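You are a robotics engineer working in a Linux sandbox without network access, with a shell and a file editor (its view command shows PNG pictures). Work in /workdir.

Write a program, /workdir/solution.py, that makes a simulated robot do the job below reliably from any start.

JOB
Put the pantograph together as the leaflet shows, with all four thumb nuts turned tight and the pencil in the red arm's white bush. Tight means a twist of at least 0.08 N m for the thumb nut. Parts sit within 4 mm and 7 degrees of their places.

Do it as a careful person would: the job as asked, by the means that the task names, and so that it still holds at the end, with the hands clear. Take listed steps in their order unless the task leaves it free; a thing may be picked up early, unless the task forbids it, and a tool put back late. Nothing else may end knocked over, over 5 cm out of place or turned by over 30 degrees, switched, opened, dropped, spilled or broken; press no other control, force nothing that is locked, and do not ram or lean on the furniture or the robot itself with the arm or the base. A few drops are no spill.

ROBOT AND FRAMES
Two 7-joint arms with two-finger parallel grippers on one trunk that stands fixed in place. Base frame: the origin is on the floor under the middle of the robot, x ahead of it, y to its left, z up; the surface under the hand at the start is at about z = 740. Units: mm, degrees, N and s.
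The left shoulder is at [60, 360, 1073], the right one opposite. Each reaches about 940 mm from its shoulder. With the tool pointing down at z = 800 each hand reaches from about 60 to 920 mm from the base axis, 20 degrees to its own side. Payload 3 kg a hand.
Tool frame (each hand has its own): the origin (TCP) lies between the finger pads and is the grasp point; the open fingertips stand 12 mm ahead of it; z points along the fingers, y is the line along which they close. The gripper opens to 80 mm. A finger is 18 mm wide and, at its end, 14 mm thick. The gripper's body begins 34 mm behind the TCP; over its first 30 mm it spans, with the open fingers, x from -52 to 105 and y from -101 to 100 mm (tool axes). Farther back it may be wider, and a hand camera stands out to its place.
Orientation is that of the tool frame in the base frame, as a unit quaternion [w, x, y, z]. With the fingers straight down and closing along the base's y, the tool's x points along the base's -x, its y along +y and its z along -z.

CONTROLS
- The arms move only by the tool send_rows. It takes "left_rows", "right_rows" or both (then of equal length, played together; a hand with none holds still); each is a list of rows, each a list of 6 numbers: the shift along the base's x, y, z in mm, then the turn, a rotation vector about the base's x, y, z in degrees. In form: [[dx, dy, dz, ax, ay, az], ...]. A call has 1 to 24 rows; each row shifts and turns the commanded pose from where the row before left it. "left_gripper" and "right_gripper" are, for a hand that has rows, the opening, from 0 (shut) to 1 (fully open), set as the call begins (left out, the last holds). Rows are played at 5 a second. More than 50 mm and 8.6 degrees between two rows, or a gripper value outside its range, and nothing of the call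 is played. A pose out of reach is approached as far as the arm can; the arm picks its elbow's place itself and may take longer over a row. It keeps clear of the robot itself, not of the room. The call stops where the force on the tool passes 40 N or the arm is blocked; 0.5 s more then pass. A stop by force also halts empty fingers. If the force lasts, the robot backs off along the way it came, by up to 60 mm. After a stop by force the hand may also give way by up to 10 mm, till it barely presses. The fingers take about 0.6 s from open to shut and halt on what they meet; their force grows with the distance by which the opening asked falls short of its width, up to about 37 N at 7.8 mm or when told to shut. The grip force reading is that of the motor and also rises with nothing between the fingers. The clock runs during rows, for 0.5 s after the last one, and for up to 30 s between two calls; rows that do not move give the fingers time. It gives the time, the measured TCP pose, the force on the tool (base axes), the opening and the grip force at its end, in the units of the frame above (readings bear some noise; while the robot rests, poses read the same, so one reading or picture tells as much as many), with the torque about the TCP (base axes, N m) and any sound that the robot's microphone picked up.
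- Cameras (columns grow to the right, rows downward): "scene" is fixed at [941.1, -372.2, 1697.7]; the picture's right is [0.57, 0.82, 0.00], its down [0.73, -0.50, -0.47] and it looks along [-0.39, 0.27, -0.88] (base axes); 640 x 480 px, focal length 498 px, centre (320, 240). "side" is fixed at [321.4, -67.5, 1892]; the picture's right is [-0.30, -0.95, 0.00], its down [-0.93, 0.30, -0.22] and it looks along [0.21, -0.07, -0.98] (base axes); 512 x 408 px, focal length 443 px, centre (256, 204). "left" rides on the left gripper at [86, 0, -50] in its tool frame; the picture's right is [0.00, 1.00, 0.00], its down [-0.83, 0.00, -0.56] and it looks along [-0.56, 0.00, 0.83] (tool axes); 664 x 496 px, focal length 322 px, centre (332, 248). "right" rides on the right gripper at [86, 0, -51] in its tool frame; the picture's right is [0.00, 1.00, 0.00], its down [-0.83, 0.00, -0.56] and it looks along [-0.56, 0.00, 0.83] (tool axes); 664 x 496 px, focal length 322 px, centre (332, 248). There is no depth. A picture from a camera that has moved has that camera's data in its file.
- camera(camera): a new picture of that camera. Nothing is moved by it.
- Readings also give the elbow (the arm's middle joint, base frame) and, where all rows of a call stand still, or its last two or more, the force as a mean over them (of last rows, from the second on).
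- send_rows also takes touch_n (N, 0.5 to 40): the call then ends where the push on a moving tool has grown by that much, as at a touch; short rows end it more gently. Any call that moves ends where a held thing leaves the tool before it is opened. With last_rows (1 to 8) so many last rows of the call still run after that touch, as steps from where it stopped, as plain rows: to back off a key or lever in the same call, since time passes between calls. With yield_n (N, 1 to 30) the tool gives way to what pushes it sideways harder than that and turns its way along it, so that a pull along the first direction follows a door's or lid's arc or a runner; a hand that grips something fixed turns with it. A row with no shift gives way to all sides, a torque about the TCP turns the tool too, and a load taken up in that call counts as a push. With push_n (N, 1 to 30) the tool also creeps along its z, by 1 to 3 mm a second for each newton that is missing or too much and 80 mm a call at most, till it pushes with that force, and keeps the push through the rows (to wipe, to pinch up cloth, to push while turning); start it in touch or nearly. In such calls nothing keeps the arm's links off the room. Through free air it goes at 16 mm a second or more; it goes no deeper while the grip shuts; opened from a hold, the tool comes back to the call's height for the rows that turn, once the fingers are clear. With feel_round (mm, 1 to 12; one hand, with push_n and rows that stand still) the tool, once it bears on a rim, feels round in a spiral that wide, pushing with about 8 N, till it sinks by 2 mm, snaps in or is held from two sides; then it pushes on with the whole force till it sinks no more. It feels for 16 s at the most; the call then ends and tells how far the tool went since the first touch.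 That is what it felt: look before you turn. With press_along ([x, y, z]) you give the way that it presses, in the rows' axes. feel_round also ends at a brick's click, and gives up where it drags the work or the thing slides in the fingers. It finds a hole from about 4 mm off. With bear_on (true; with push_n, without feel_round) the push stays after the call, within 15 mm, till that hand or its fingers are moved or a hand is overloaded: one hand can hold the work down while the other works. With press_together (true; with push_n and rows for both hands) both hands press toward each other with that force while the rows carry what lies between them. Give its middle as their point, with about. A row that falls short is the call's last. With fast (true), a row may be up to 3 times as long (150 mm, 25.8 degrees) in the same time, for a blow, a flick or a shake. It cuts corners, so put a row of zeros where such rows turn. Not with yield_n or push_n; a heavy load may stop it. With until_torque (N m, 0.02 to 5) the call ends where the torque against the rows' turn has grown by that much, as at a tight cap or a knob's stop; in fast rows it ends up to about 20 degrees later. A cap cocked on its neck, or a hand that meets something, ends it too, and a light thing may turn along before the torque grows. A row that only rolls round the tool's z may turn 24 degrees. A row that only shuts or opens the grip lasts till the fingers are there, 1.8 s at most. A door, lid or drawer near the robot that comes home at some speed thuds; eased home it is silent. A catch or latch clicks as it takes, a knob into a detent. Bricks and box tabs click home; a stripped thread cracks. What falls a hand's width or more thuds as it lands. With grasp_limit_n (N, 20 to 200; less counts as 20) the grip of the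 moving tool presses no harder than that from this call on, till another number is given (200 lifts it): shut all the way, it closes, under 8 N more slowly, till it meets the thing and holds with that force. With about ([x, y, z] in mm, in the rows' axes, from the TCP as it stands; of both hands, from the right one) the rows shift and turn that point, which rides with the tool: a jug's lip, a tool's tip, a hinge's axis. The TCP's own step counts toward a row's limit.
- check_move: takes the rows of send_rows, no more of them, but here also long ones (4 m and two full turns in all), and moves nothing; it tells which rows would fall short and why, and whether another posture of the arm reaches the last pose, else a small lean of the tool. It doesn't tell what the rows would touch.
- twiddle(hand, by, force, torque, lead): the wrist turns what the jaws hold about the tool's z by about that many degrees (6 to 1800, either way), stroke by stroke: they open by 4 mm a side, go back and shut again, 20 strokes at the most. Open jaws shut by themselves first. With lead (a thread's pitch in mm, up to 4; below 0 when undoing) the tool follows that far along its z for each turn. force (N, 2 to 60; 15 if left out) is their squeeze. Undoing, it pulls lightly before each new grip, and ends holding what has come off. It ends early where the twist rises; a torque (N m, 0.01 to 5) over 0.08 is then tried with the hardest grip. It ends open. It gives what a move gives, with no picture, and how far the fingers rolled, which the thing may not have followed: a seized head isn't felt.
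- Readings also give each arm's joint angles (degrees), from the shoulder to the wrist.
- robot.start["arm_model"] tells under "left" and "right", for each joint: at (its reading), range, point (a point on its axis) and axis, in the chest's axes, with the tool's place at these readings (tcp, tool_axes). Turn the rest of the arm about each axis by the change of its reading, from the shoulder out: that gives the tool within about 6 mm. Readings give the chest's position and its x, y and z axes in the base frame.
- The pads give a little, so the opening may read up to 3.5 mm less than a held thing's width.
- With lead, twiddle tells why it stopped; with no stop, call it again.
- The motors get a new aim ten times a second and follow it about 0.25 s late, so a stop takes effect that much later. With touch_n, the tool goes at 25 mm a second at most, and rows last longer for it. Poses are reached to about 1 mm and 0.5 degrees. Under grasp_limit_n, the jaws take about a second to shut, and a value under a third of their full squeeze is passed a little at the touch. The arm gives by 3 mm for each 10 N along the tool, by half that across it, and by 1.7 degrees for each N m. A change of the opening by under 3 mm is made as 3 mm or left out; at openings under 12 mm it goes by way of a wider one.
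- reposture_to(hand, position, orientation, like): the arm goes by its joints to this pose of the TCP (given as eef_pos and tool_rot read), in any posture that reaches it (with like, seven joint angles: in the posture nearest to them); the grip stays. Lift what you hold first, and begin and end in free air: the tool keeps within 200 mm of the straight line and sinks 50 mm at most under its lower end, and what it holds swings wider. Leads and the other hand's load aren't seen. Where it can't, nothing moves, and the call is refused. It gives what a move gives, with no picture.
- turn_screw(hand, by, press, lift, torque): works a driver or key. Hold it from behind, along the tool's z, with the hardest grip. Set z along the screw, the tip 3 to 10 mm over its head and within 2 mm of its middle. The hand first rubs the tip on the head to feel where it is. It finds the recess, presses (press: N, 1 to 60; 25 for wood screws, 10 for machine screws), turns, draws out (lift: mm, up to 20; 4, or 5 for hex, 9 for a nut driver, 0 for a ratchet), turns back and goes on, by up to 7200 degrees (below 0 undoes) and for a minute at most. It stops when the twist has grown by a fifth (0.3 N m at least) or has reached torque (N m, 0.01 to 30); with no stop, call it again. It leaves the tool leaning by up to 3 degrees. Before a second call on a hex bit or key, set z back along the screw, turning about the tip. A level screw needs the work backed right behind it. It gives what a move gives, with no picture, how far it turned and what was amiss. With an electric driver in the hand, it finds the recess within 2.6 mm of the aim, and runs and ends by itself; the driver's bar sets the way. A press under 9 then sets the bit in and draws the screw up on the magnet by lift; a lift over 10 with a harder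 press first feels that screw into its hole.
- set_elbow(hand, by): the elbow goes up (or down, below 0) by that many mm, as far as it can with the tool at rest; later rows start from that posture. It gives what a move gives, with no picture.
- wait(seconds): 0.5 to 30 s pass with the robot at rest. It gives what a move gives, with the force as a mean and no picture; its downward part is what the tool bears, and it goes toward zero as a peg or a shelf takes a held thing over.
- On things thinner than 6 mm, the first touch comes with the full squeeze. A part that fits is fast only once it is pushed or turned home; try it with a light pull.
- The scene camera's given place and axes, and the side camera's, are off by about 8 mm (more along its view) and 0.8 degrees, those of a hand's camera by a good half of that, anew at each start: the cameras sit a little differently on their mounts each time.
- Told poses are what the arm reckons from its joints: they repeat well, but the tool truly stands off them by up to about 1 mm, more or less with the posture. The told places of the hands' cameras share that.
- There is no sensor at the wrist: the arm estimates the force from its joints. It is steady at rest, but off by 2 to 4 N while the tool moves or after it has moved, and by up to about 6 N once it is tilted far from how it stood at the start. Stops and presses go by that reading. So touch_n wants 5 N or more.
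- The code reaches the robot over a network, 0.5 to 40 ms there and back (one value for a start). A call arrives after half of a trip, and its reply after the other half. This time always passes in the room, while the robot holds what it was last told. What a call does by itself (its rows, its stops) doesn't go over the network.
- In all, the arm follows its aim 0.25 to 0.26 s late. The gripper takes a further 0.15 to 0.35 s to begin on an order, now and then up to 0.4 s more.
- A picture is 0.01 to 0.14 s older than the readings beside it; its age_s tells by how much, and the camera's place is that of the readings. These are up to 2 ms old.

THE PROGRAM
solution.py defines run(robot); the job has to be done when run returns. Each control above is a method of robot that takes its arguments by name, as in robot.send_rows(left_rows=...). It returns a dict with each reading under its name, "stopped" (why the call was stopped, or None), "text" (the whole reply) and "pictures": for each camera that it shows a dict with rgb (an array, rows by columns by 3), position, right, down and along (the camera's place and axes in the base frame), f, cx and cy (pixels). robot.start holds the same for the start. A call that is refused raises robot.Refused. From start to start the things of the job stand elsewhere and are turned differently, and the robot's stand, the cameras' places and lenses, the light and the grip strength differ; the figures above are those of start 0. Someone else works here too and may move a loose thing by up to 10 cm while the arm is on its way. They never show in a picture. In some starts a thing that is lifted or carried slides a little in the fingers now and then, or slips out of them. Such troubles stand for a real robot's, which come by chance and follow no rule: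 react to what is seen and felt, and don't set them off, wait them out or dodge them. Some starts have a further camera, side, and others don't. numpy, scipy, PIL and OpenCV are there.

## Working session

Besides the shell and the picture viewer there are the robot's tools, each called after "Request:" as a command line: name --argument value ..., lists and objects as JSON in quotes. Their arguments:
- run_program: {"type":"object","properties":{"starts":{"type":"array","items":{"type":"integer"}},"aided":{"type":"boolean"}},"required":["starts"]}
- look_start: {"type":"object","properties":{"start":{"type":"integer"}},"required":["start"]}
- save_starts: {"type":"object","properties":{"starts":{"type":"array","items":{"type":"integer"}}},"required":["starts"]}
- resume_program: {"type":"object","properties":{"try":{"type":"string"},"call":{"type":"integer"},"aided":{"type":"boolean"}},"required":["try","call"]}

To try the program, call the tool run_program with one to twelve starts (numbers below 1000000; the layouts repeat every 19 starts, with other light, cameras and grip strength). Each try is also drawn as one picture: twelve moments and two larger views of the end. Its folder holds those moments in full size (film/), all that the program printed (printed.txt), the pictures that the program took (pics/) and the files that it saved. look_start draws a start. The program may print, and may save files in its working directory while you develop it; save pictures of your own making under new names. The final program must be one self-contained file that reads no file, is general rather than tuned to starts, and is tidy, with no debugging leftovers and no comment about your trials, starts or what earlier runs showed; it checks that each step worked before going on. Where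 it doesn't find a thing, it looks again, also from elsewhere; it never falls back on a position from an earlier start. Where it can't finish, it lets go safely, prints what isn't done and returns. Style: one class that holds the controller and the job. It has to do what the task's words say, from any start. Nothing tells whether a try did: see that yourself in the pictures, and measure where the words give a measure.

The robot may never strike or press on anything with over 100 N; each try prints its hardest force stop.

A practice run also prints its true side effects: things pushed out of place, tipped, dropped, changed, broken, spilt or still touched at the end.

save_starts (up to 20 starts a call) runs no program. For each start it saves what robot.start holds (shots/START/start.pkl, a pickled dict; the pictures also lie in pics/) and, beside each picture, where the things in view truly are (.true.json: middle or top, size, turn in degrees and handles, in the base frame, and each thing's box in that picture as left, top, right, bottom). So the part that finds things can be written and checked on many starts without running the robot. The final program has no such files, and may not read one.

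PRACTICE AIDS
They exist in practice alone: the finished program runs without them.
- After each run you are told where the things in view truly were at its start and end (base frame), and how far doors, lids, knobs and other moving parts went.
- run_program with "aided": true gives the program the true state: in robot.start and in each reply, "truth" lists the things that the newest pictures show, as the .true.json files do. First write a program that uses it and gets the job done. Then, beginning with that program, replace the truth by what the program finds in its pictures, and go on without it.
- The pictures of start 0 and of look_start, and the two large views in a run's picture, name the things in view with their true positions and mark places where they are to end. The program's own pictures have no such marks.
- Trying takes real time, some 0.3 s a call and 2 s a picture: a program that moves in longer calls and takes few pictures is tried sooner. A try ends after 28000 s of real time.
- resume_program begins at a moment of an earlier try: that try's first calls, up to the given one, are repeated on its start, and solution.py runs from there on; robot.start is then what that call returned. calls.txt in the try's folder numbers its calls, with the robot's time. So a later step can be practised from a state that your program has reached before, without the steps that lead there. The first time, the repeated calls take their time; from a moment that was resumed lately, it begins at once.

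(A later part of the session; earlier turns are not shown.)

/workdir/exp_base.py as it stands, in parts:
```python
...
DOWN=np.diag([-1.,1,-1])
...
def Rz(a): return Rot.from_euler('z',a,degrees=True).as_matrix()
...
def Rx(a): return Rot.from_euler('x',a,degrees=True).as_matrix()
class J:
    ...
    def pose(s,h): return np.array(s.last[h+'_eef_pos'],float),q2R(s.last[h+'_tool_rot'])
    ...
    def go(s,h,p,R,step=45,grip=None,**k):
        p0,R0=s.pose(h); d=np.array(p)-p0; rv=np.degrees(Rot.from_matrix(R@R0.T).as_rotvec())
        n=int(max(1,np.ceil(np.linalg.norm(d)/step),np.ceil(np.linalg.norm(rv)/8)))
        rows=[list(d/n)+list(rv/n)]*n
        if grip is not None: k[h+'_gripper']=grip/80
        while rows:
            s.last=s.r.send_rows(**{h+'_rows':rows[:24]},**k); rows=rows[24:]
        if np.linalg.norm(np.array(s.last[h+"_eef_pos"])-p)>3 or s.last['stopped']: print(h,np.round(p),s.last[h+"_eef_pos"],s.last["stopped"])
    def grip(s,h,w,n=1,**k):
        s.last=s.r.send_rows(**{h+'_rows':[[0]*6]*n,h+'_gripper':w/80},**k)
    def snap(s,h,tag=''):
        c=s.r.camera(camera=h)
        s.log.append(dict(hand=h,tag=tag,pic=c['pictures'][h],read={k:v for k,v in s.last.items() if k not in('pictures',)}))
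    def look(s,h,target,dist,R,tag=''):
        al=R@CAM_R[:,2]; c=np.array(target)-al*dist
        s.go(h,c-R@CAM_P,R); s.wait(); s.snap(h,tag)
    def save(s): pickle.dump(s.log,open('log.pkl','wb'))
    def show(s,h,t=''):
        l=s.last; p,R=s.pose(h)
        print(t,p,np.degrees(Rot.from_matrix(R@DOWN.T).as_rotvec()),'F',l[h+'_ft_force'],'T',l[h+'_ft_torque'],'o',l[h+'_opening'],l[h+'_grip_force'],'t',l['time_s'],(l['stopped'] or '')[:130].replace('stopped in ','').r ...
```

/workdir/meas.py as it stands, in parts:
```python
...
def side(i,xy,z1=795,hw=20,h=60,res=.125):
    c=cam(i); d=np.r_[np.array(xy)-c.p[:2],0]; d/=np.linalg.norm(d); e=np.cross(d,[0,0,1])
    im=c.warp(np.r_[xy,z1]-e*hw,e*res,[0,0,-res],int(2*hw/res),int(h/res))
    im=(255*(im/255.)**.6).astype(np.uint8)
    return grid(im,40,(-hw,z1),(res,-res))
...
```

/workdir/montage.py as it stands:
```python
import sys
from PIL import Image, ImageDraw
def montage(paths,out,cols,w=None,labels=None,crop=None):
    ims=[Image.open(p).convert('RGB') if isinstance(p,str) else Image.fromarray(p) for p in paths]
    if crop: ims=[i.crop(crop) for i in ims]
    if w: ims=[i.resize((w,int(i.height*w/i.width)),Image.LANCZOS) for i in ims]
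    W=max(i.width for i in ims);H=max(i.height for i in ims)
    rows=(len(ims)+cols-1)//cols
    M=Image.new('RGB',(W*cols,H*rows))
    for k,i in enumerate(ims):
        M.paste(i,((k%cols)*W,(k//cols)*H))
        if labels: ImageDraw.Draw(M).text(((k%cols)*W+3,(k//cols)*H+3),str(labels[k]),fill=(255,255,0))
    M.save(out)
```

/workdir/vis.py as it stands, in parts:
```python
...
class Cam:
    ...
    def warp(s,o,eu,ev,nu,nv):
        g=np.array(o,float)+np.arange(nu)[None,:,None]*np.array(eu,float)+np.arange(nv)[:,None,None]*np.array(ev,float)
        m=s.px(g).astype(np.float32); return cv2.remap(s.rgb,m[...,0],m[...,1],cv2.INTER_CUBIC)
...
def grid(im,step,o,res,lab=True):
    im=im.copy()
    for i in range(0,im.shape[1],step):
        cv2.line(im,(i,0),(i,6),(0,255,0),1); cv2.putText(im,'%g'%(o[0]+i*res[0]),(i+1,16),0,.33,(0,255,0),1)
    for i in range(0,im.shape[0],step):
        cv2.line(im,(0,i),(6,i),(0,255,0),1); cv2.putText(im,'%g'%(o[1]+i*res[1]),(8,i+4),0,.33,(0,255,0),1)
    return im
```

Request:
resume_program --try "runs/006_start0" --call 108

```text
start 0: the program ran to its end; ended at 559 s after 44 calls; force stops 0; side effects: none; picture: runs/007_start0/film.png
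truly, at the start (base frame, mm): joint stud middle [747.0, -437.0, 763.0], turned -176.0 degrees; joint stud middle [628.0, -220.0, 763.0], turned -92.0 degrees; joint stud middle [475.0, -250.0, 763.0], turned -24.0 degrees; joint stud middle [383.0, -255.0, 763.0], turned -25.0 degrees; long plain arm middle [531.0, 375.0, 758.0], turned -1.0 degrees; short arm middle [531.0, 331.0, 758.0], turned -1.0 degrees; short arm middle [530.0, 243.0, 758.0], turned -1.0 degrees; long red arm middle [530.0, 287.0, 758.0], turned -1.0 degrees; weighted pencil middle [698.0, -79.0, 748.0], turned -153.0 degrees; thumb nut middle [417.0, -407.0, 747.0], turned 141.0 degrees; thumb nut middle [480.0, -430.0, 747.0], turned 163.0 degrees; thumb nut middle [524.0, -328.0, 747.0], turned -147.0 degrees; thumb nut middle [695.0, -278.0, 747.0], turned -57.0 degrees; stud holder middle [613.0, -345.0, 756.0], turned -90.0 degrees; leaflet middle [869.0, -76.0, 873.0], turned -91.0 degrees; arm rest middle [530.0, 309.0, 747.0], turned -91.0 degrees
truly, at the end (base frame, mm): joint stud middle [660.0, -20.0, 768.0], turned -180.0 degrees; joint stud middle [587.0, 55.0, 768.0], turned -90.0 degrees; joint stud middle [587.0, -95.0, 768.0], turned 0.0 degrees; joint stud middle [513.0, -20.0, 768.0], turned -1.0 degrees; long plain arm middle [587.0, 55.0, 770.0], turned -46.0 degrees; short arm middle [550.0, 18.0, 777.0], turned 46.0 degrees; short arm middle [550.0, -56.0, 769.0], turned -46.0 degrees; long red arm middle [587.0, -96.0, 777.0], turned -134.0 degrees; weighted pencil middle [698.0, -79.0, 748.0], turned -153.0 degrees; thumb nut middle [587.0, -95.0, 787.0], turned 143.0 degrees; thumb nut middle [513.0, -20.0, 787.0], turned 162.0 degrees; thumb nut middle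 [524.0, -328.0, 747.0], turned -147.0 degrees; thumb nut middle [695.0, -278.0, 747.0], turned -57.0 degrees; arm rest middle [530.0, 309.0, 747.0], turned -91.0 degrees; leaflet middle [869.0, -76.0, 873.0], turned -91.0 degrees; stud holder middle [613.0, -345.0, 756.0], turned -90.0 degrees
23] F [1.0, -1.3, -0.2] T [0.1, 0.1, 0.09] o 23.2 37.2 t 165.1 
over [587.1 -93.8 810. ] [-0.23  0.23  0.  ] F [1.7, -0.3, 0.1] T [-0.06, 0.03, 0.1] o 23.2 37.2 t 170.1 
 touch [586.5 -94.3 801.7] [-0.23  0.23  0.  ] F [2.1, -1.4, 0.4] T [0.07, 0.14, 0.19] o 23.2 36.7 t 173.1 row 12 (right hand): TOUCH's li
 tw [587.1 -94.2 799.8] [   0.13    0.94 -110.61] F [2.1, -1.5, 0.7] T [0.01, 0.25, 0.08] o 37.5 0.0 t 236.4 
 | fingers rolled: 1010.0 strokes: 7 ['stopped', 'text', 'time_s', 'chest position', 'chest axes', 'fingers rolled', 'strokes', 'pictures']
 tw [587.4 -94.7 798.4] [   0.54    1.62 -111.69] F [1.9, -0.7, -0.5] T [-0.02, 0.16, 0.0] o 37.5 0.0 t 298.3 
 | fingers rolled: 900.0 strokes: 6 
 tw [586.9 -95.3 797.9] [ 1.51  0.12 30.49] F [2.5, -0.5, 0.7] T [0.23, 0.24, 0.2] o 37.5 0.1 t 335.5 the twist at the wrist rose to the torque asked for
 | fingers rolled: 253.0 strokes: 4 stopped: the twist at the wrist rose to the torque asked for 
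 tw [586.8 -95.4 797.7] [ 1.38  0.   20.87] F [0.9, -1.0, 0.5] T [0.25, 0.02, 0.15] o 37.3 0.1 t 348.4 the twist at the wrist rose to the torque asked for
 | fingers rolled: 2.0 strokes: 2 stopped: the twist at the wrist rose to the torque asked for 
grip [ 480.1 -429.3  755.3] [ 0.    0.   -0.34] F [2.5, -0.9, 1.6] T [0.19, 0.19, 0.19] o 24.0 36.8 t 356.0 
over [514.  -18.8 810.1] [-0.23  0.23 -0.34] F [2.3, -0.5, 0.2] T [0.08, 0.29, 0.07] o 24.0 36.7 t 361.4 
 feel [513.9 -18.6 801.4] [-0.23  0.23 -1.15] F [0.4, -5.2, 7.3] T [0.01, -0.05, 0.03] o 24.0 36.9 t 379.1 
 | the right tool went since the first touch: [-0.4, 0.5, -0.3]
 tw [512.6 -18.6 800.6] [   0.26   -0.39 -100.14] F [1.1, -0.9, 0.7] T [0.08, 0.19, -0.1] o 38.3 0.0 t 443.6 
 | fingers rolled: 1000.0 strokes: 7 ['stopped', 'text', 'time_s', 'chest position', 'chest axes', 'fingers rolled', 'strokes', 'pictures']
 tw [513.7 -19.5 797.1] [   0.65    0.39 -101.03] F [2.1, -1.5, -1.1] T [0.19, 0.11, 0.02] o 37.5 0.1 t 506.2 
 | fingers rolled: 900.0 strokes: 6 
 tw [513.7 -19.4 797. ] [ 0.69 -0.23 14.7 ] F [1.2, -1.1, 0.4] T [0.14, 0.02, -0.08] o 37.5 0.1 t 543.6 the twist at the wrist rose to the torque asked for
 | fingers rolled: 279.0 strokes: 4 stopped: the twist at the wrist rose to the torque asked for 
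 tw [513.6 -19.1 797. ] [ 0.69 -0.23  8.26] F [2.0, -1.4, 2.0] T [0.03, 0.04, 0.11] o 37.0 0.2 t 556.4 the twist at the wrist rose to the torque asked for
 | fingers rolled: 2.0 strokes: 2 stopped: the twist at the wrist rose to the torque asked for
```

```bash
cd /workdir
tail -2 runs/007_start0/calls.txt
cat exp_base.py > solution.py; cat >> solution.py <<'E'
T=np.array([513.4,-19.5]); A=T+[73.5,75]; C=T+[73.5,-75]; B=T+[147,0]; P=T+[0,150]; E=T+[0,-150]
def run(robot):
    j=J(robot); h='right'; r=robot
    j.go(h,[*T,850],Rz(40)@DOWN); j.go(h,[*T,796],Rz(40)@DOWN,step=15); j.grip(h,0)
    o=[]
    for i in range(22):
        j.last=r.send_rows(right_rows=[[0,0,0,0,0,-1.5 if i<8 else -4],[0]*6,[0]*6]); l=j.last
        o.append('%.1f:%.2f%s'%(np.degrees(Rot.from_matrix(j.pose(h)[1]@DOWN.T).as_rotvec())[2],l['right_ft_torque'][2],[(k,l[k]) for k in l if 'sound' in k or 'heard' in k] or ''))
        if l['right_ft_torque'][2]>.9: break
    print(' '.join(o)); print([t for t in l.get('truth',[]) if 'nut' in t['name']][:2])
    j.grip(h,40); j.go(h,[*T,850],DOWN,step=25)
E
```

```text
151 557.6 s send_rows
152 558.7 s send_rows
```

Request:
resume_program --try "runs/007_start0" --call 152 --aided true

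```text
start 0: the program ran to its end; ended at 589 s after 27 calls; force stops 0; side effects: none; picture: runs/008_start0/film.png
truly, at the start (base frame, mm): joint stud middle [747.0, -437.0, 763.0], turned -176.0 degrees; joint stud middle [628.0, -220.0, 763.0], turned -92.0 degrees; joint stud middle [475.0, -250.0, 763.0], turned -24.0 degrees; joint stud middle [383.0, -255.0, 763.0], turned -25.0 degrees; long plain arm middle [531.0, 375.0, 758.0], turned -1.0 degrees; short arm middle [531.0, 331.0, 758.0], turned -1.0 degrees; short arm middle [530.0, 243.0, 758.0], turned -1.0 degrees; long red arm middle [530.0, 287.0, 758.0], turned -1.0 degrees; weighted pencil middle [698.0, -79.0, 748.0], turned -153.0 degrees; thumb nut middle [417.0, -407.0, 747.0], turned 141.0 degrees; thumb nut middle [480.0, -430.0, 747.0], turned 163.0 degrees; thumb nut middle [524.0, -328.0, 747.0], turned -147.0 degrees; thumb nut middle [695.0, -278.0, 747.0], turned -57.0 degrees; stud holder middle [613.0, -345.0, 756.0], turned -90.0 degrees; leaflet middle [869.0, -76.0, 873.0], turned -91.0 degrees; arm rest middle [530.0, 309.0, 747.0], turned -91.0 degrees
truly, at the end (base frame, mm): joint stud middle [660.0, -20.0, 768.0], turned -180.0 degrees; joint stud middle [587.0, 55.0, 768.0], turned -90.0 degrees; joint stud middle [587.0, -95.0, 768.0], turned 0.0 degrees; joint stud middle [513.0, -20.0, 768.0], turned -2.0 degrees; long plain arm middle [587.0, 55.0, 770.0], turned -46.0 degrees; short arm middle [550.0, 18.0, 777.0], turned 46.0 degrees; short arm middle [550.0, -57.0, 769.0], turned -45.0 degrees; long red arm middle [587.0, -96.0, 777.0], turned -134.0 degrees; weighted pencil middle [698.0, -79.0, 748.0], turned -153.0 degrees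; thumb nut middle [587.0, -95.0, 787.0], turned 143.0 degrees; thumb nut middle [513.0, -20.0, 787.0], turned 161.0 degrees; thumb nut middle [524.0, -328.0, 747.0], turned -147.0 degrees; thumb nut middle [695.0, -278.0, 747.0], turned -57.0 degrees; arm rest middle [530.0, 309.0, 747.0], turned -91.0 degrees; leaflet middle [869.0, -76.0, 873.0], turned -91.0 degrees; stud holder middle [613.0, -345.0, 756.0], turned -90.0 degrees
38.3:0.10 37.0:0.18 35.6:0.30 34.3:0.34 32.6:0.30 31.2:0.30 29.5:0.27 28.1:0.24 23.7:0.12 19.8:0.07 15.9:0.17 12.2:0.32 8.6:0.45 4.2:0.38 0.3:0.34 -3.8:0.26 -7.9:0.14 -12.2:0.06 -16.2:-0.06 -20.1:-0.08 -23.7:0.30 -27.7:0.37
[{'name': 'thumb nut', 'centre': [587.0, -95.0, 787.0], 'size': [25.0, 24.0, 14.0], 'yaw': 143.0, 'tilt': 0, 'foot_top_z': [780.0, 794.0]}, {'name': 'thumb nut', 'centre': [513.0, -20.0, 788.0], 'size': [25.0, 24.0, 14.0], 'yaw': 156.0, 'tilt': 0, 'foot_top_z': [781.0, 795.0]}]
```

```bash
cd /workdir
cat exp_base.py > solution.py; cat >> solution.py <<'E'
def run(robot):
    j=J(robot); r=robot
    j.go('left',[450,400,1000],DOWN)
    h='right'; R=Rz(12)@DOWN; tip=R[:,0]; c=np.array([387,-282,748.])-2*tip
    j.go(h,[*c[:2],850],R,grip=36); j.go(h,[*c[:2],790],R); j.go(h,[*c[:2],753.5],R,step=15); j.snap(h,'pre')
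    j.grip(h,0); j.show(h,'grip'); j.go(h,[*c[:2],900],R,step=25); j.snap(h,'held')
    H=np.array([430,0,930.])
    Rg=Rx(45)@Rz(90)@DOWN; Rt=Rx(-45)@Rz(-90)@DOWN
    j.go(h,H+[0,-100,0],Rz(90)@DOWN); j.go(h,H,Rg); j.go(h,H,Rg); j.show(h,'giver'); print(j.last['right_joint angles'])
    ax=H+5.5*Rg[:,2]
    j.go('left',H+[0,250,60],Rz(-90)@DOWN,grip=26); j.go('left',ax-Rt[:,2]*100,Rt); j.show('left','far'); j.snap('left','far')
    j.go('left',ax-Rt[:,2]*50,Rt,step=20); j.show('left','mid'); j.snap('left','mid')
    j.go('left',ax-Rt[:,2]*23,Rt,step=8,touch_n=6); j.show('left','near'); j.snap('left','near'); j.snap('right','near'); print(j.last['left_joint angles'])
    j.grip('left',0); j.show('left','g'); j.show(h,'g')
    j.grip(h,32); j.go(h,H-Rg[:,2]*60,Rg,step=20); j.snap('left','taken')
    j.go(h,H+[0,-250,0],Rg); j.go('left',H+[0,0,20],DOWN); j.show('left','up'); j.snap('left','up')
    for yaw in (0,-90):
        j.go('left',H+[0,0,20],Rz(yaw)@DOWN)
        j.look(h,H+[0,0,60],260,Rx(50)@Rz(90)@DOWN,'hand')
    j.go('left',H+[0,0,20],DOWN); j.look(h,H+[0,0,10],150,Rx(50)@Rz(90)@DOWN,'pen')
    j.save()
E
```

```text
(no output)
```

Request:
run_program --starts '[1]'

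```text
start 1: the program ran to its end; ended at 41 s after 38 calls; force stops 1, the hardest at 40 N; side effects: pg point is still touched; picture: runs/009_start1/film.png
truly, at the start (base frame, mm): joint stud middle [260.0, 31.0, 763.0], turned 29.0 degrees; joint stud middle [282.0, -138.0, 763.0], turned 12.0 degrees; joint stud middle [431.0, -75.0, 763.0], turned -19.0 degrees; joint stud middle [555.0, -253.0, 763.0], turned -133.0 degrees; long plain arm middle [531.0, 534.0, 758.0], turned 17.0 degrees; short arm middle [544.0, 492.0, 758.0], turned 17.0 degrees; short arm middle [569.0, 408.0, 758.0], turned 17.0 degrees; long red arm middle [557.0, 450.0, 758.0], turned 17.0 degrees; weighted pencil middle [387.0, -282.0, 748.0], turned 102.0 degrees; thumb nut middle [370.0, -69.0, 747.0], turned 9.0 degrees; thumb nut middle [546.0, -22.0, 747.0], turned 110.0 degrees; thumb nut middle [338.0, -187.0, 747.0], turned -176.0 degrees; thumb nut middle [366.0, -130.0, 747.0], turned 57.0 degrees; stud holder middle [513.0, -145.0, 756.0], turned -90.0 degrees; leaflet middle [757.0, 95.0, 873.0], turned -78.0 degrees; arm rest middle [550.0, 471.0, 747.0], turned -73.0 degrees
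truly, at the end (base frame, mm): joint stud middle [260.0, 31.0, 763.0], turned 29.0 degrees; joint stud middle [282.0, -138.0, 763.0], turned 12.0 degrees; joint stud middle [431.0, -75.0, 763.0], turned -19.0 degrees; joint stud middle [555.0, -253.0, 763.0], turned -133.0 degrees; long plain arm middle [531.0, 534.0, 758.0], turned 17.0 degrees; short arm middle [544.0, 492.0, 758.0], turned 17.0 degrees; short arm middle [569.0, 408.0, 758.0], turned 17.0 degrees; long red arm middle [557.0, 450.0, 758.0], turned 17.0 degrees; weighted pencil middle [432.0, 10.0, 917.0], turned -83.0 degrees; thumb nut middle [370.0, -69.0, 747.0], turned 9.0 degrees; thumb nut middle [546.0, -22.0, 747.0], turned 110.0 degrees; thumb nut middle [338.0, -187.0, 747.0], turned -176.0 degrees; thumb nut middle [366.0, -130.0, 747.0], turned 57.0 degrees; stud holder middle [513.0, -145.0, 756.0], turned -90.0 degrees; leaflet middle [757.0, 95.0, 873.0], turned -78.0 degrees
grip [ 389.3 -282.2  753. ] [-0.34 -0.11 12.05] F [-0.5, 1.7, 0.8] T [-0.14, -0.14, -0.01] o 14.5 45.1 t 6.6 
giver [428.9   0.1 930.3] [ 34.83 -35.09  84.99] F [1.2, 0.3, 0.8] T [-0.2, 0.08, -0.02] o 14.5 44.9 t 13.2 
[30.3, 3.9, 10.0, 141.5, 86.5, 31.8, -126.4]
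far [430.5  74.9 997. ] [-35.32 -35.19 -84.4 ] F [-1.3, 1.5, 3.9] T [0.3, -0.19, -0.01] o 25.8 0.1 t 17.9 
mid [429.4  38.3 961. ] [-35.73 -35.09 -84.85] F [-2.9, -2.2, 4.1] T [0.48, -0.22, 0.11] o 25.8 0.1 t 19.0 
near [430.6  21.  942.5] [-34.95 -34.82 -85.09] F [-3.2, -0.3, 1.2] T [0.0, -0.28, 0.21] o 25.8 0.1 t 20.5 
[62.5, 0.4, -25.0, 143.9, 83.0, 34.4, -124.4]
g [429.9  20.8 942.5] [-34.96 -34.83 -85.  ] F [-5.2, -0.7, 4.0] T [0.32, -0.23, 0.15] o 6.6 44.9 t 21.7 
g [429.7  -0.3 930.3] [ 34.68 -35.2   84.82] F [3.8, 0.8, 0.6] T [-0.32, 0.08, -0.11] o 14.5 44.9 t 21.7 
up [428.6   0.6 949.8] [ 0.34 -0.11 -0.46] F [-0.7, -1.0, 2.8] T [0.18, -0.08, -0.24] o 6.6 45.2 t 28.3 
right [430. -55. 989.] [432.4, -97.0, 1010.6] stopped in row 3 (left hand): the force on the tool passed its limit at 40 N (the readings are from after the stop) (hand on the other arm); the commanded pose is now the measured one
```

```bash
cd /workdir; python3 -c "
from montage import *
import pickle,numpy as np
L=pickle.load(open('runs/009_start1/log.pkl','rb'))
print([(i,l['hand'][0],l['tag']) for i,l in enumerate(L)])
montage([L[i]['pic']['rgb'] for i in (1,2,3,4,5,7,8,9,10)],'view/m.png',3,520)
"
```

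```text
[(0, 'r', 'pre'), (1, 'r', 'held'), (2, 'l', 'far'), (3, 'l', 'mid'), (4, 'l', 'near'), (5, 'r', 'near'), (6, 'l', 'taken'), (7, 'l', 'up'), (8, 'r', 'hand'), (9, 'r', 'hand'), (10, 'r', 'pen')]
```

View /workdir/view/m.png

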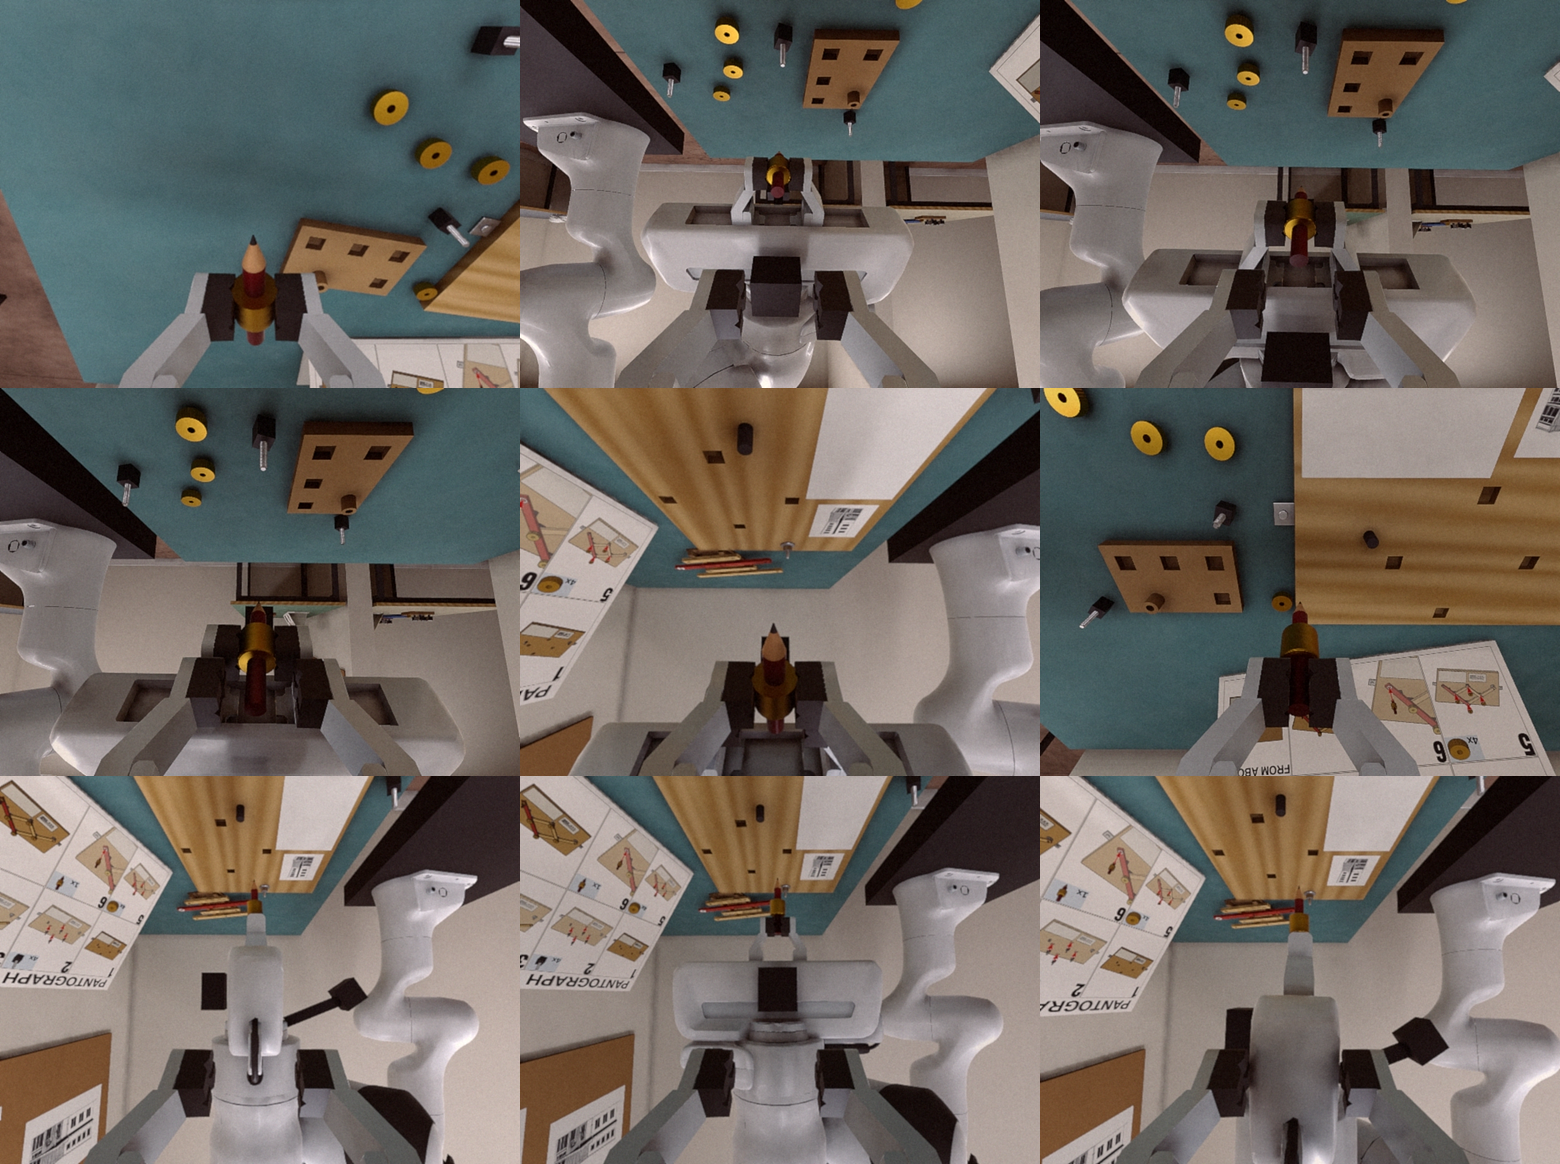

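```bash
cd /workdir
python3 -c "
from vis import *
from montage import *
L=pickle.load(open('runs/009_start1/log.pkl','rb'))
o=[]
for i in (8,9):
    p=np.array(L[i]['read']['left_eef_pos']);c=Cam(L[i]['pic'])
    im=c.warp(p+[-130,0,130],[.4,0,0],[0,0,-.4],650,480); o.append(grid((255*(im/255.)**.6).astype(np.uint8),50,(-130,130),(.4,-.4)))
L=pickle.load(open('runs/004_start0/log.pkl','rb'))
im=Cam(L[0]['pic']).rgb
o.append(np.array(Image.open('shots/8/pics/000_scene.png').convert('RGB').crop((400,60,640,360)).resize((384,480))))
montage(o,'view/m.png',3)
"
```

```text
(no output)
```

View /workdir/view/m.png

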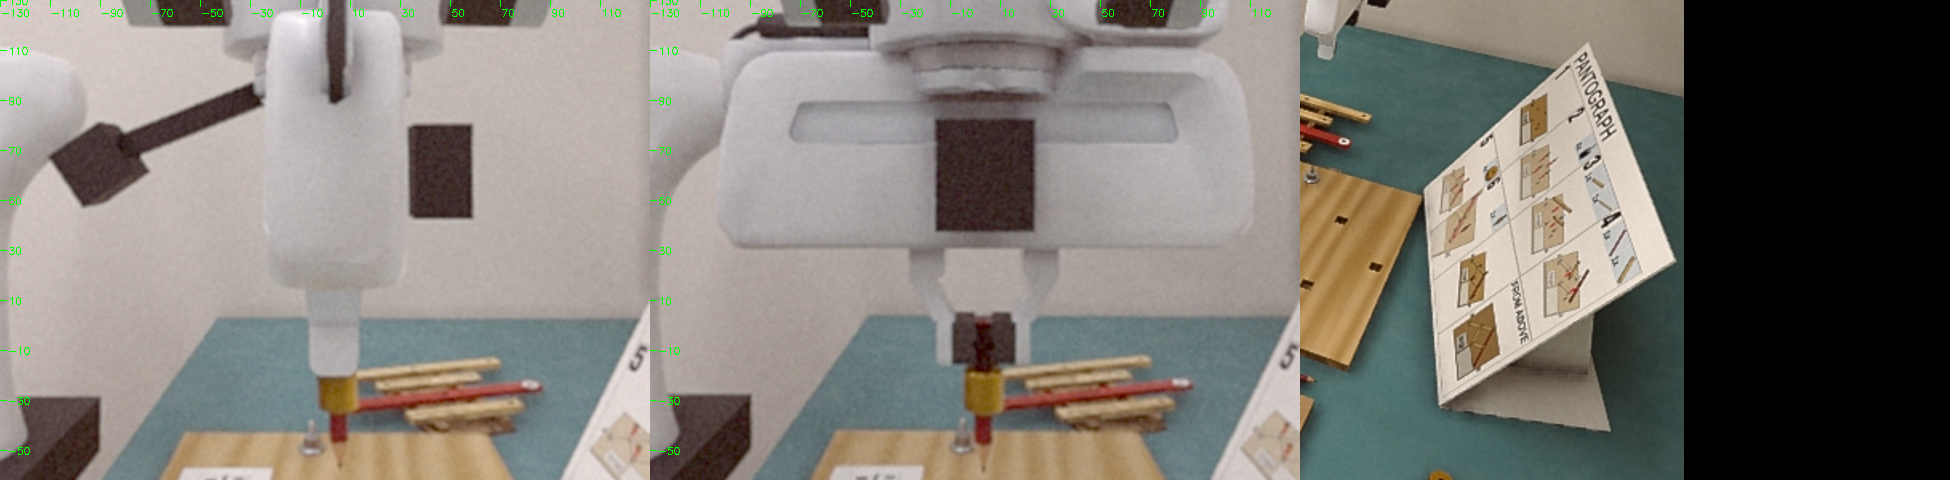

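```bash
cd /workdir
mkdir -p src; cat > src/1_head.py <<'E'
"""Assembles the pantograph of the leaflet: studs, two layers of arms, thumb nuts, pencil.

Lengths are in mm and angles in degrees. A tool pose is the vector
[x, y, z, lean about x, lean about y, yaw]; at zero lean and yaw the fingers point
straight down and the hand camera is on the robot's side.
"""
from itertools import product
from types import SimpleNamespace

import cv2
import numpy as np
from scipy.ndimage import map_coordinates
from scipy.optimize import least_squares
from scipy.spatial.transform import Rotation

# The robot.
SIDE = {"left": 1, "right": -1}
OTHER = {"left": "right", "right": "left"}
DOWN = np.diag([-1.0, 1.0, -1.0])
UP = np.array([0.0, 0.0, 1.0])
FULL_OPENING = 80.0
FINGERTIP = 12.0
CAMERA_PLACE = np.array([86.0, 0.0, -50.5])
CAMERA_AXES = Rotation.from_matrix(
    [[0.0, -0.827, -0.562], [1.0, 0.0, 0.0], [0.0, -0.562, 0.827]]).as_matrix()
WRIST_BACK, WRIST_ASIDE, LONGEST_REACH, SHORTEST_REACH = 207.0, 88.0, 708.0, 250.0
HAND_BOXES = [((-24, -102, -100), (24, 102, -34)), ((-53, -19, -81), (-28, 19, -41)),
              ((64, -22, -84), (107, 22, -46)), ((-62, -98, -160), (62, 98, -108)),
              ((-58, -58, -290), (58, 58, -160))]
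FINGER_BOXES = [((-9.5, 0, -8), (9.5, 14.5, 12)), ((-10, 0, -18), (10, 21, -8)),
                ((-11, 0, -34), (11, 27, -18))]
TABLE_HEIGHT = 740.0

# The board, in its own frame: origin on top of the nearest pocket, x away from the papers.
BOARD_THICKNESS = 14.0
LINK = 105.0
POCKETS = {"near": (0.0, 0.0), "left": (73.48, 75.0), "far": (146.97, 0.0), "right": (73.48, -75.0)}
PIVOT, BUSH, POST = (0.0, 150.0), (0.0, -150.0), (36.7, -112.5)
BOARD_OUTLINE = (-133.0, 167.0, -185.0, 185.0)
PAPERS = [(-127.0, -15.9, -177.9, -5.9), (-107.0, -32.9, 7.4, 112.5)]
POCKET_HALF, POCKET_DEPTH = 8.35, 9.0

# The loose things.
BLOCK_HALF, BLOCK_HEIGHT, STUD_HEIGHT, PIN_RADIUS = 8.0, 21.0, 46.0, 3.0
NUT_RADIUS, NUT_HEIGHT, NUT_BORE = 12.4, 14.0, 3.1
ARM_HALF, ARM_THICKNESS, ARM_END, ARM_BORE = 9.0, 7.0, 11.0, 3.4
LEAFLET_HALF, LEAFLET_LENGTH, LEAFLET_SLOPE = 210.0, 297.0, 62.0


def turn(vector):
    """Rotation matrix of a rotation vector."""
    return Rotation.from_rotvec(np.radians(vector)).as_matrix()


def turn_z(angle):
    return turn([0.0, 0.0, angle])


def heading(vector):
    return float(np.degrees(np.arctan2(vector[1], vector[0])))


def wrap(angle, period=360.0):
    return (angle + period / 2) % period - period / 2


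def unit(vector):
    return np.asarray(vector, float) / np.linalg.norm(vector, axis=-1, keepdims=True)


def pose_at(place, yaw=0.0, lean=(0.0, 0.0)):
    return np.array([*place, *lean, yaw], float)


def axes_of(pose):
    return turn([pose[3], pose[4], 0.0]) @ turn_z(pose[5]) @ DOWN


def shifted(pose, shift):
    return pose + np.r_[shift, 0.0, 0.0, 0.0]


def lean_of(direction):
    """The lean that takes straight down to this direction."""
    axis = np.cross(-UP, unit(direction))
    sine = np.linalg.norm(axis)
    return axis[:2] * np.degrees(np.arctan2(sine, -unit(direction)[2])) / max(sine, 1e-9)


def pose_of(place, axes, near_yaw):
    lean = lean_of(axes[:, 2])
    yaw = heading(-(turn([*lean, 0.0]).T @ axes)[:, 0])
    return pose_at(place, near_yaw + wrap(yaw - near_yaw), lean)


def box_surface(low, high, spacing):
    ticks = [np.linspace(a, b, int(np.ceil((b - a) / spacing)) + 1) for a, b in zip(low, high)]
    points = np.stack(np.meshgrid(*ticks), -1).reshape(-1, 3)
    return points[(np.isclose(points, low) | np.isclose(points, high)).any(1)]


def solid(origin, axes, low, high):
    """A box, given by two corners in a frame."""
    low, high = np.array(low, float), np.array(high, float)
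    return SimpleNamespace(centre=origin + axes @ (low + high) / 2, axes=axes, half=(high - low) / 2)


def distance_to(box, points):
    beyond = np.abs((points - box.centre) @ box.axes) - box.half
    return np.linalg.norm(np.maximum(beyond, 0), axis=-1) + np.minimum(beyond.max(-1), 0)


HAND_POINTS = np.vstack([box_surface(low, high, 12 if high[2] > -100 else 25) for low, high in HAND_BOXES])
FINGER_POINTS = np.vstack([box_surface(low, high, 4) for low, high in FINGER_BOXES])
E
cat > src/3_motion.py <<'E'


class PantographJob:
    """The controller of both arms and the job that they do."""

    def __init__(self, robot):
        self.robot = robot
        self.reading = robot.start
        chest = np.array(robot.start["chest position"], float)
        self.shoulder = {hand: chest + robot.start["arm_model"][hand]["point"][0] for hand in SIDE}
        self.bias = {hand: [np.zeros(3)] for hand in SIDE}
        self.mount = {hand: np.zeros(6) for hand in SIDE}
        self.white = {hand: np.ones(3) for hand in SIDE}
        self.held = {hand: None for hand in SIDE}
        self.table = TABLE_HEIGHT
        self.board = self.leaflet = self.holder = self.rest = None
        self.loose, self.fitted = [], []

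    # ------------------------------------------------------------------ moving

    def pose(self, hand):
        w, x, y, z = self.reading[hand + "_tool_rot"]
        place = self.reading[hand + "_eef_pos"] + np.mean(self.bias[hand][-12:], axis=0)
        near_yaw = heading(place - self.shoulder[hand]) + SIDE[hand] * self.reading[hand + "_joint angles"][6]
        return pose_of(place, Rotation.from_quat([x, y, z, w]).as_matrix(), near_yaw)

    def opening(self, hand):
        return self.reading[hand + "_opening"]

    def send(self, hand, rows, opening=None, **options):
        """Plays rows; returns why they were stopped, or None."""
        if opening is not None:
            options[hand + "_gripper"] = float(np.clip(opening / FULL_OPENING, 0, 1))
        rows = np.round(rows, 3).tolist()
        for first in range(0, len(rows), 24):
            self.reading = self.robot.send_rows(**{hand + "_rows": rows[first:first + 24]}, **options)
            if self.reading["stopped"]:
                break
        return self.reading["stopped"]

    def set_fingers(self, hand, opening):
        self.send(hand, [np.zeros(6)], opening)

    def move(self, hand, *goals, step=36.0, **options):
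        """Moves through poses in straight lines; returns why it was stopped, or None."""
        rows, last = [], self.pose(hand)
        for goal in goals:
            change = goal - last
            count = int(np.ceil(max(np.linalg.norm(change[:3]) / step, np.linalg.norm(change[3:]) / 7.5, 1e-6)))
            path = np.linspace(last, goal, count + 1)
            rows += [np.r_[b[:3] - a[:3], Rotation.from_matrix(axes_of(b) @ axes_of(a).T).as_rotvec(degrees=True)]
                     for a, b in zip(path, path[1:])]
            last = goal
        return self.send(hand, rows + [np.zeros(6)], **options)

    def miss(self, hand, goal):
        """How far the tool is off a pose; a degree counts as two millimetres."""
        change = goal - self.pose(hand)
        return max(np.linalg.norm(change[:3]), 2 * np.linalg.norm(change[3:]))

    def settle(self, hand, goal, within=0.6):
        """Corrects the last bit that the joints' friction leaves."""
        for _ in range(4):
            if self.miss(hand, goal) < within or self.move(hand, goal, step=10):
                break
        return self.miss(hand, goal) < 3

    def strain(self, hand, pose):
        """Grows from 0 in an easy posture to 1 at the limits of reach and wrist turn."""
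        along = axes_of(pose)[:, 2]
        outward = pose[:3] - WRIST_BACK * along - self.shoulder[hand]
        wrist = outward - WRIST_ASIDE * unit(outward - along * (outward @ along))
        reach = np.linalg.norm(wrist)
        wrist_turn = SIDE[hand] * (pose[5] - heading(outward))
        return max(0.0, 1 - (LONGEST_REACH - reach) / 90, 1 - (reach - SHORTEST_REACH) / 60,
                   1 - (148 - abs(wrist_turn + 45)) / 50)

    def clearance(self, hand, pose, opening, obstacles, load=None):
        """Least distance of the fingers, a load and (with a margin) the hand from the obstacles."""
        axes = axes_of(pose)
        finger = FINGER_POINTS + [0, opening / 2, 0]
        near = np.vstack([finger, finger * [1, -1, 1]] + ([] if load is None else [load])) @ axes.T + pose[:3]
        wrist = pose[:3] - WRIST_BACK * axes[:, 2]
        forearm = wrist + np.outer(np.arange(60, 361, 50), unit(self.shoulder[hand] - wrist))
        body = np.vstack([HAND_POINTS @ axes.T + pose[:3], forearm - 60 * UP,
                          forearm + 60 * np.cross(unit(forearm[1] - forearm[0]), UP),
                          forearm - 60 * np.cross(unit(forearm[1] - forearm[0]), UP)])
        least = min(60.0, body[:, 2].min() - self.table - 4)
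        for points, margin in ((near, 0.0), (body, 4.0)):
            low, high = points.min(0), points.max(0)
            for box in obstacles:
                extent = np.abs(box.axes) @ box.half
                if np.maximum(low - box.centre - extent, box.centre - extent - high).max() < least + margin:
                    least = min(least, distance_to(box, points).min() - margin)
        return least

    def route(self, hand, goal):
        """Poses that lead to the goal over the things on the table and clear of the leaflet."""
        start, obstacles = self.pose(hand), self.obstacles()
        load = self.held[hand].points if self.held[hand] else None
        opening = self.opening(hand)

        def room(pose):
            return self.clearance(hand, pose, opening, obstacles, load) if self.strain(hand, pose) < 1.3 else -1.0

        wanted = min(12.0, room(start) - 1, room(goal) - 1)
        top = max(start[2], goal[2])
        best, best_room = None, -np.inf
        for back, height in product((0, 70, 150, 260), (None, top, top + 45, self.table + 330)):
            corners = []
            for end in (start, goal):
                if height is not None and height > end[2] + 1:
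                    end = shifted(end, [0, 0, height - end[2]])
                    corners.append(end)
                if back:
                    corners.append(shifted(end, [-min(back, max(end[0] - 380, 0)), 0, 0]))
                if end is start or len(corners) and not corners[0] is None:
                    pass
            way = self.detour(start, goal, back, height)
            least = np.inf
            for a, b in zip([start] + way, way):
                count = int(max(np.linalg.norm((b - a)[:3]) / 20, np.linalg.norm((b - a)[3:]) / 10)) + 2
                least = min([least] + [room(pose) for pose in np.linspace(a, b, count)[1:]])
                if least < min(wanted, best_room):
                    break
            if least >= wanted:
                return way
            if least > best_room:
                best, best_room = way, least
        return best if best_room > 1 else None

    @staticmethod
    def detour(start, goal, back, height):
        """Corners of a way that rises to a height and draws back toward the robot."""
        sides = []
        for end in (start, goal):
            corners = []
            if height is not None and height > end[2] + 1:
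                end = shifted(end, [0, 0, height - end[2]])
                corners.append(end)
            if back and end[0] > 390:
                corners.append(shifted(end, [-min(back, end[0] - 380), 0, 0]))
            sides.append(corners)
        return sides[0] + sides[1][::-1] + [goal]

    def travel(self, hand, goal, opening=None):
        """Goes to a pose in free air; tells whether the hand got there."""
        if self.miss(hand, goal) > 3:
            way = self.route(hand, goal)
            if way is None or self.move(hand, *way, opening=opening):
                return False
        elif opening is not None and abs(opening - self.opening(hand)) > 3:
            self.set_fingers(hand, opening)
        return self.settle(hand, goal, within=2.0)

    def park(self, hand):
        return self.travel(hand, pose_at([380, SIDE[hand] * 500, self.table + 240]))
E
python3 - <<'E'
s=open('/workdir/src/3_motion.py').read()
a=s.index("            corners = []\n            for end in (start, goal):\n                if height"); b=s.index("            way = self.detour")
open('/workdir/src/3_motion.py','w').write(s[:a]+s[b:])
E
cat > collect_tail.py <<'E'

    def obstacles(self): return self.obs
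    def note(self):
        for t in self.reading.get('truth',[])+self.extra:
            self.truth[(t['name'],tuple(t['centre']))]=t
    def snap(self,hand,tag,**k):
        c=self.robot.camera(camera=hand); self.extra=c.get('truth',[]); self.note()
        pic=dict(c['pictures'][hand]); 
        self.log.append(dict(hand=hand,tag=tag,pic=pic,truth=self.extra,read={a:b for a,b in self.reading.items() if a not in('pictures','text','truth')},**k))
    def run(self):
        import pickle
        self.log=[]; self.truth={}; self.extra=[]; self.obs=[]; self.note()
        for h in SIDE:
            s=SIDE[h]; p=self.pose(h); p[2]=1085
            self.move(h,p,pose_at([660,s*360,1085])); self.snap(h,'survey')
            if h=='left': self.move(h,pose_at([560,60,1085],0,(0,12))); self.snap(h,'survey')
            self.move(h,pose_at([450,s*330,1080],0,(0,20))); self.snap(h,'survey')
        things=list(self.truth.values()); get=lambda n:[t for t in things if t['name']==n]
        hc=np.array(get('stud holder')[0]['centre']); T=np.array([round((hc[0]-13)/50)*50+13-100,round((hc[1]+45)/50)*50-45+325,754.])
        lf=get('leaflet')[0]; R=turn_z(lf['yaw']+90); o=np.array([*lf['centre'][:2],740])-R[:,0]*97
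        self.obs=[solid(o,R@turn([0,-LEAFLET_SLOPE,0]),(0,-212,-150),(302,212,0)),solid(T,np.eye(3),(-140,-190,-14),(170,190,45))]
        for h in SIDE:
            s=SIDE[h]
            for yaw,tilt,d in [(0,0,215),(-50*s,5,230),(0,28,230),(45*s,5,230)]:
                for back in range(0,200,15):
                    R=turn_z(yaw)@turn([0,tilt,0])@DOWN; tg=T+[35-back,0,0]
                    q=pose_of(tg-R@CAMERA_AXES[:,2]*d-R@CAMERA_PLACE,R,yaw)
                    if self.strain(h,q)<.9 and self.clearance(h,q,80,self.obs)>15: break
                if self.travel(h,q): self.snap(h,'board')
                else: print('no travel',h,q,self.pose(h),self.reading['stopped'])
            for t in things:
                if ('arm' in t['name'])!=(h=='left') or t['name'] in('leaflet','arm rest','stud holder'): continue
                c=np.array(t['centre']); best=None
                for yaw,lean,back in product(range(-90,91,30),(0,15,30),(0,40)):
                    if h=='left': yaw+=t['yaw']
                    d=unit([*(c-self.shoulder[h])[:2],0]); l=lean_of(d*np.sin(np.radians(lean))-UP*np.cos(np.radians(lean)))
                    q=pose_at([0,0,0],yaw,l); q[:3]=np.r_[c[:2],c[2] if h=='left' else 750]-axes_of(q)[:,2]*100-d*back
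                    cost=lean+back+(abs(yaw-t['yaw']) if h=='left' else np.random.rand()*10)
                    if (best is None or cost<best[0]) and self.strain(h,q)<.95 and self.clearance(h,q,80,self.obs)>8: best=(cost,q)
                if best is None: print('none',t['name'],c); continue
                if self.travel(h,best[1]): self.snap(h,'close',thing=t)
                else: print('no travel',h,np.round(best[1]),np.round(self.pose(h)),self.reading['stopped'])
            self.park(h)
        pickle.dump(dict(log=self.log,T=T,things=things),open('log.pkl','wb'))
def run(robot): PantographJob(robot).run()
E
cat src/1_head.py src/3_motion.py collect_tail.py > solution.py
```

```text
(no output)
```

Request:
run_program --starts '[21,27]' --aided true

```text
start 21: the program ran to its end; ended at 73 s after 54 calls; force stops 0; side effects: none; picture: runs/010_start21/film.png
truly, at the start (base frame, mm): joint stud middle [464.0, -41.0, 763.0], turned 106.0 degrees; joint stud middle [757.0, -95.0, 763.0], turned 32.0 degrees; joint stud middle [869.0, -243.0, 763.0], turned 122.0 degrees; joint stud middle [656.0, -295.0, 763.0], turned -99.0 degrees; long plain arm middle [720.0, 516.0, 758.0], turned -22.0 degrees; short arm middle [704.0, 475.0, 758.0], turned -22.0 degrees; short arm middle [671.0, 393.0, 758.0], turned -22.0 degrees; long red arm middle [687.0, 434.0, 758.0], turned -22.0 degrees; weighted pencil middle [657.0, -103.0, 748.0], turned -66.0 degrees; thumb nut middle [577.0, -313.0, 747.0], turned -155.0 degrees; thumb nut middle [482.0, -213.0, 747.0], turned 48.0 degrees; thumb nut middle [528.0, -111.0, 747.0], turned 174.0 degrees; thumb nut middle [604.0, -168.0, 747.0], turned 180.0 degrees; stud holder middle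 [713.0, -195.0, 756.0], turned -90.0 degrees; leaflet middle [926.0, 61.0, 873.0], turned -92.0 degrees; arm rest middle [695.0, 455.0, 747.0], turned -112.0 degrees
truly, at the end (base frame, mm): joint stud middle [464.0, -41.0, 763.0], turned 106.0 degrees; joint stud middle [757.0, -95.0, 763.0], turned 32.0 degrees; joint stud middle [869.0, -243.0, 763.0], turned 122.0 degrees; joint stud middle [656.0, -295.0, 763.0], turned -99.0 degrees; long plain arm middle [720.0, 516.0, 758.0], turned -22.0 degrees; short arm middle [704.0, 475.0, 758.0], turned -22.0 degrees; short arm middle [671.0, 393.0, 758.0], turned -22.0 degrees; long red arm middle [687.0, 434.0, 758.0], turned -22.0 degrees; weighted pencil middle [657.0, -103.0, 748.0], turned -66.0 degrees; thumb nut middle [577.0, -313.0, 747.0], turned -155.0 degrees; thumb nut middle [482.0, -213.0, 747.0], turned 48.0 degrees; thumb nut middle [528.0, -111.0, 747.0], turned 174.0 degrees; thumb nut middle [604.0, -168.0, 747.0], turned 180.0 degrees; arm rest middle [695.0, 455.0, 747.0], turned -112.0 degrees

start 27: the program ran to its end; ended at 69 s after 54 calls; force stops 0; side effects: none; picture: runs/010_start27/film.png
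truly, at the start (base frame, mm): joint stud middle [689.0, -402.0, 763.0], turned 90.0 degrees; joint stud middle [487.0, -170.0, 763.0], turned 104.0 degrees; joint stud middle [622.0, -277.0, 763.0], turned 42.0 degrees; joint stud middle [619.0, -156.0, 748.0], turned 23.0 degrees; long plain arm middle [532.0, 435.0, 758.0], turned -5.0 degrees; short arm middle [529.0, 391.0, 758.0], turned -5.0 degrees; short arm middle [522.0, 304.0, 758.0], turned -5.0 degrees; long red arm middle [525.0, 347.0, 758.0], turned -5.0 degrees; weighted pencil middle [724.0, -146.0, 748.0], turned -80.0 degrees; thumb nut middle [538.0, -269.0, 747.0], turned -73.0 degrees; thumb nut middle [845.0, -359.0, 747.0], turned -18.0 degrees; thumb nut middle [575.0, -174.0, 747.0], turned -24.0 degrees; thumb nut middle [918.0, -215.0, 747.0], turned 71.0 degrees; arm rest middle [527.0, 369.0, 747.0], turned -95.0 degrees; stud holder middle [713.0, -245.0, 756.0], turned -90.0 degrees; leaflet middle [927.0, 120.0, 873.0], turned -74.0 degrees
truly, at the end (base frame, mm): joint stud middle [689.0, -402.0, 763.0], turned 90.0 degrees; joint stud middle [487.0, -170.0, 763.0], turned 104.0 degrees; joint stud middle [622.0, -277.0, 763.0], turned 42.0 degrees; joint stud middle [619.0, -156.0, 748.0], turned 23.0 degrees; long plain arm middle [532.0, 435.0, 758.0], turned -5.0 degrees; short arm middle [529.0, 391.0, 758.0], turned -5.0 degrees; short arm middle [522.0, 304.0, 758.0], turned -5.0 degrees; long red arm middle [525.0, 347.0, 758.0], turned -5.0 degrees; weighted pencil middle [724.0, -146.0, 748.0], turned -80.0 degrees; thumb nut middle [538.0, -269.0, 747.0], turned -73.0 degrees; thumb nut middle [845.0, -359.0, 747.0], turned -18.0 degrees; thumb nut middle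 [575.0, -174.0, 747.0], turned -24.0 degrees; thumb nut middle [918.0, -215.0, 747.0], turned 71.0 degrees; arm rest middle [527.0, 369.0, 747.0], turned -95.0 degrees
```

```bash
cd /workdir; python3 -c "
from montage import *
import pickle,numpy as np
D=pickle.load(open('runs/010_start27/log.pkl','rb'));L=D['log']
print(' '.join(f\"{i}{l['hand'][0]}:{l['tag']}\" for i,l in enumerate(L)))
montage([L[i]['pic']['rgb'] for i in (0,1,2,3,4,6,9,12,18,20,21,23)],'view/m.png',4,480)
"
```

```text
0l:survey 1l:survey 2l:survey 3r:survey 4r:survey 5l:board 6l:board 7l:board 8l:board 9l:close 10l:close 11l:close 12l:close 13r:board 14r:board 15r:board 16r:board 17r:close 18r:close 19r:close 20r:close 21r:close 22r:close 23r:close 24r:close 25r:close
```

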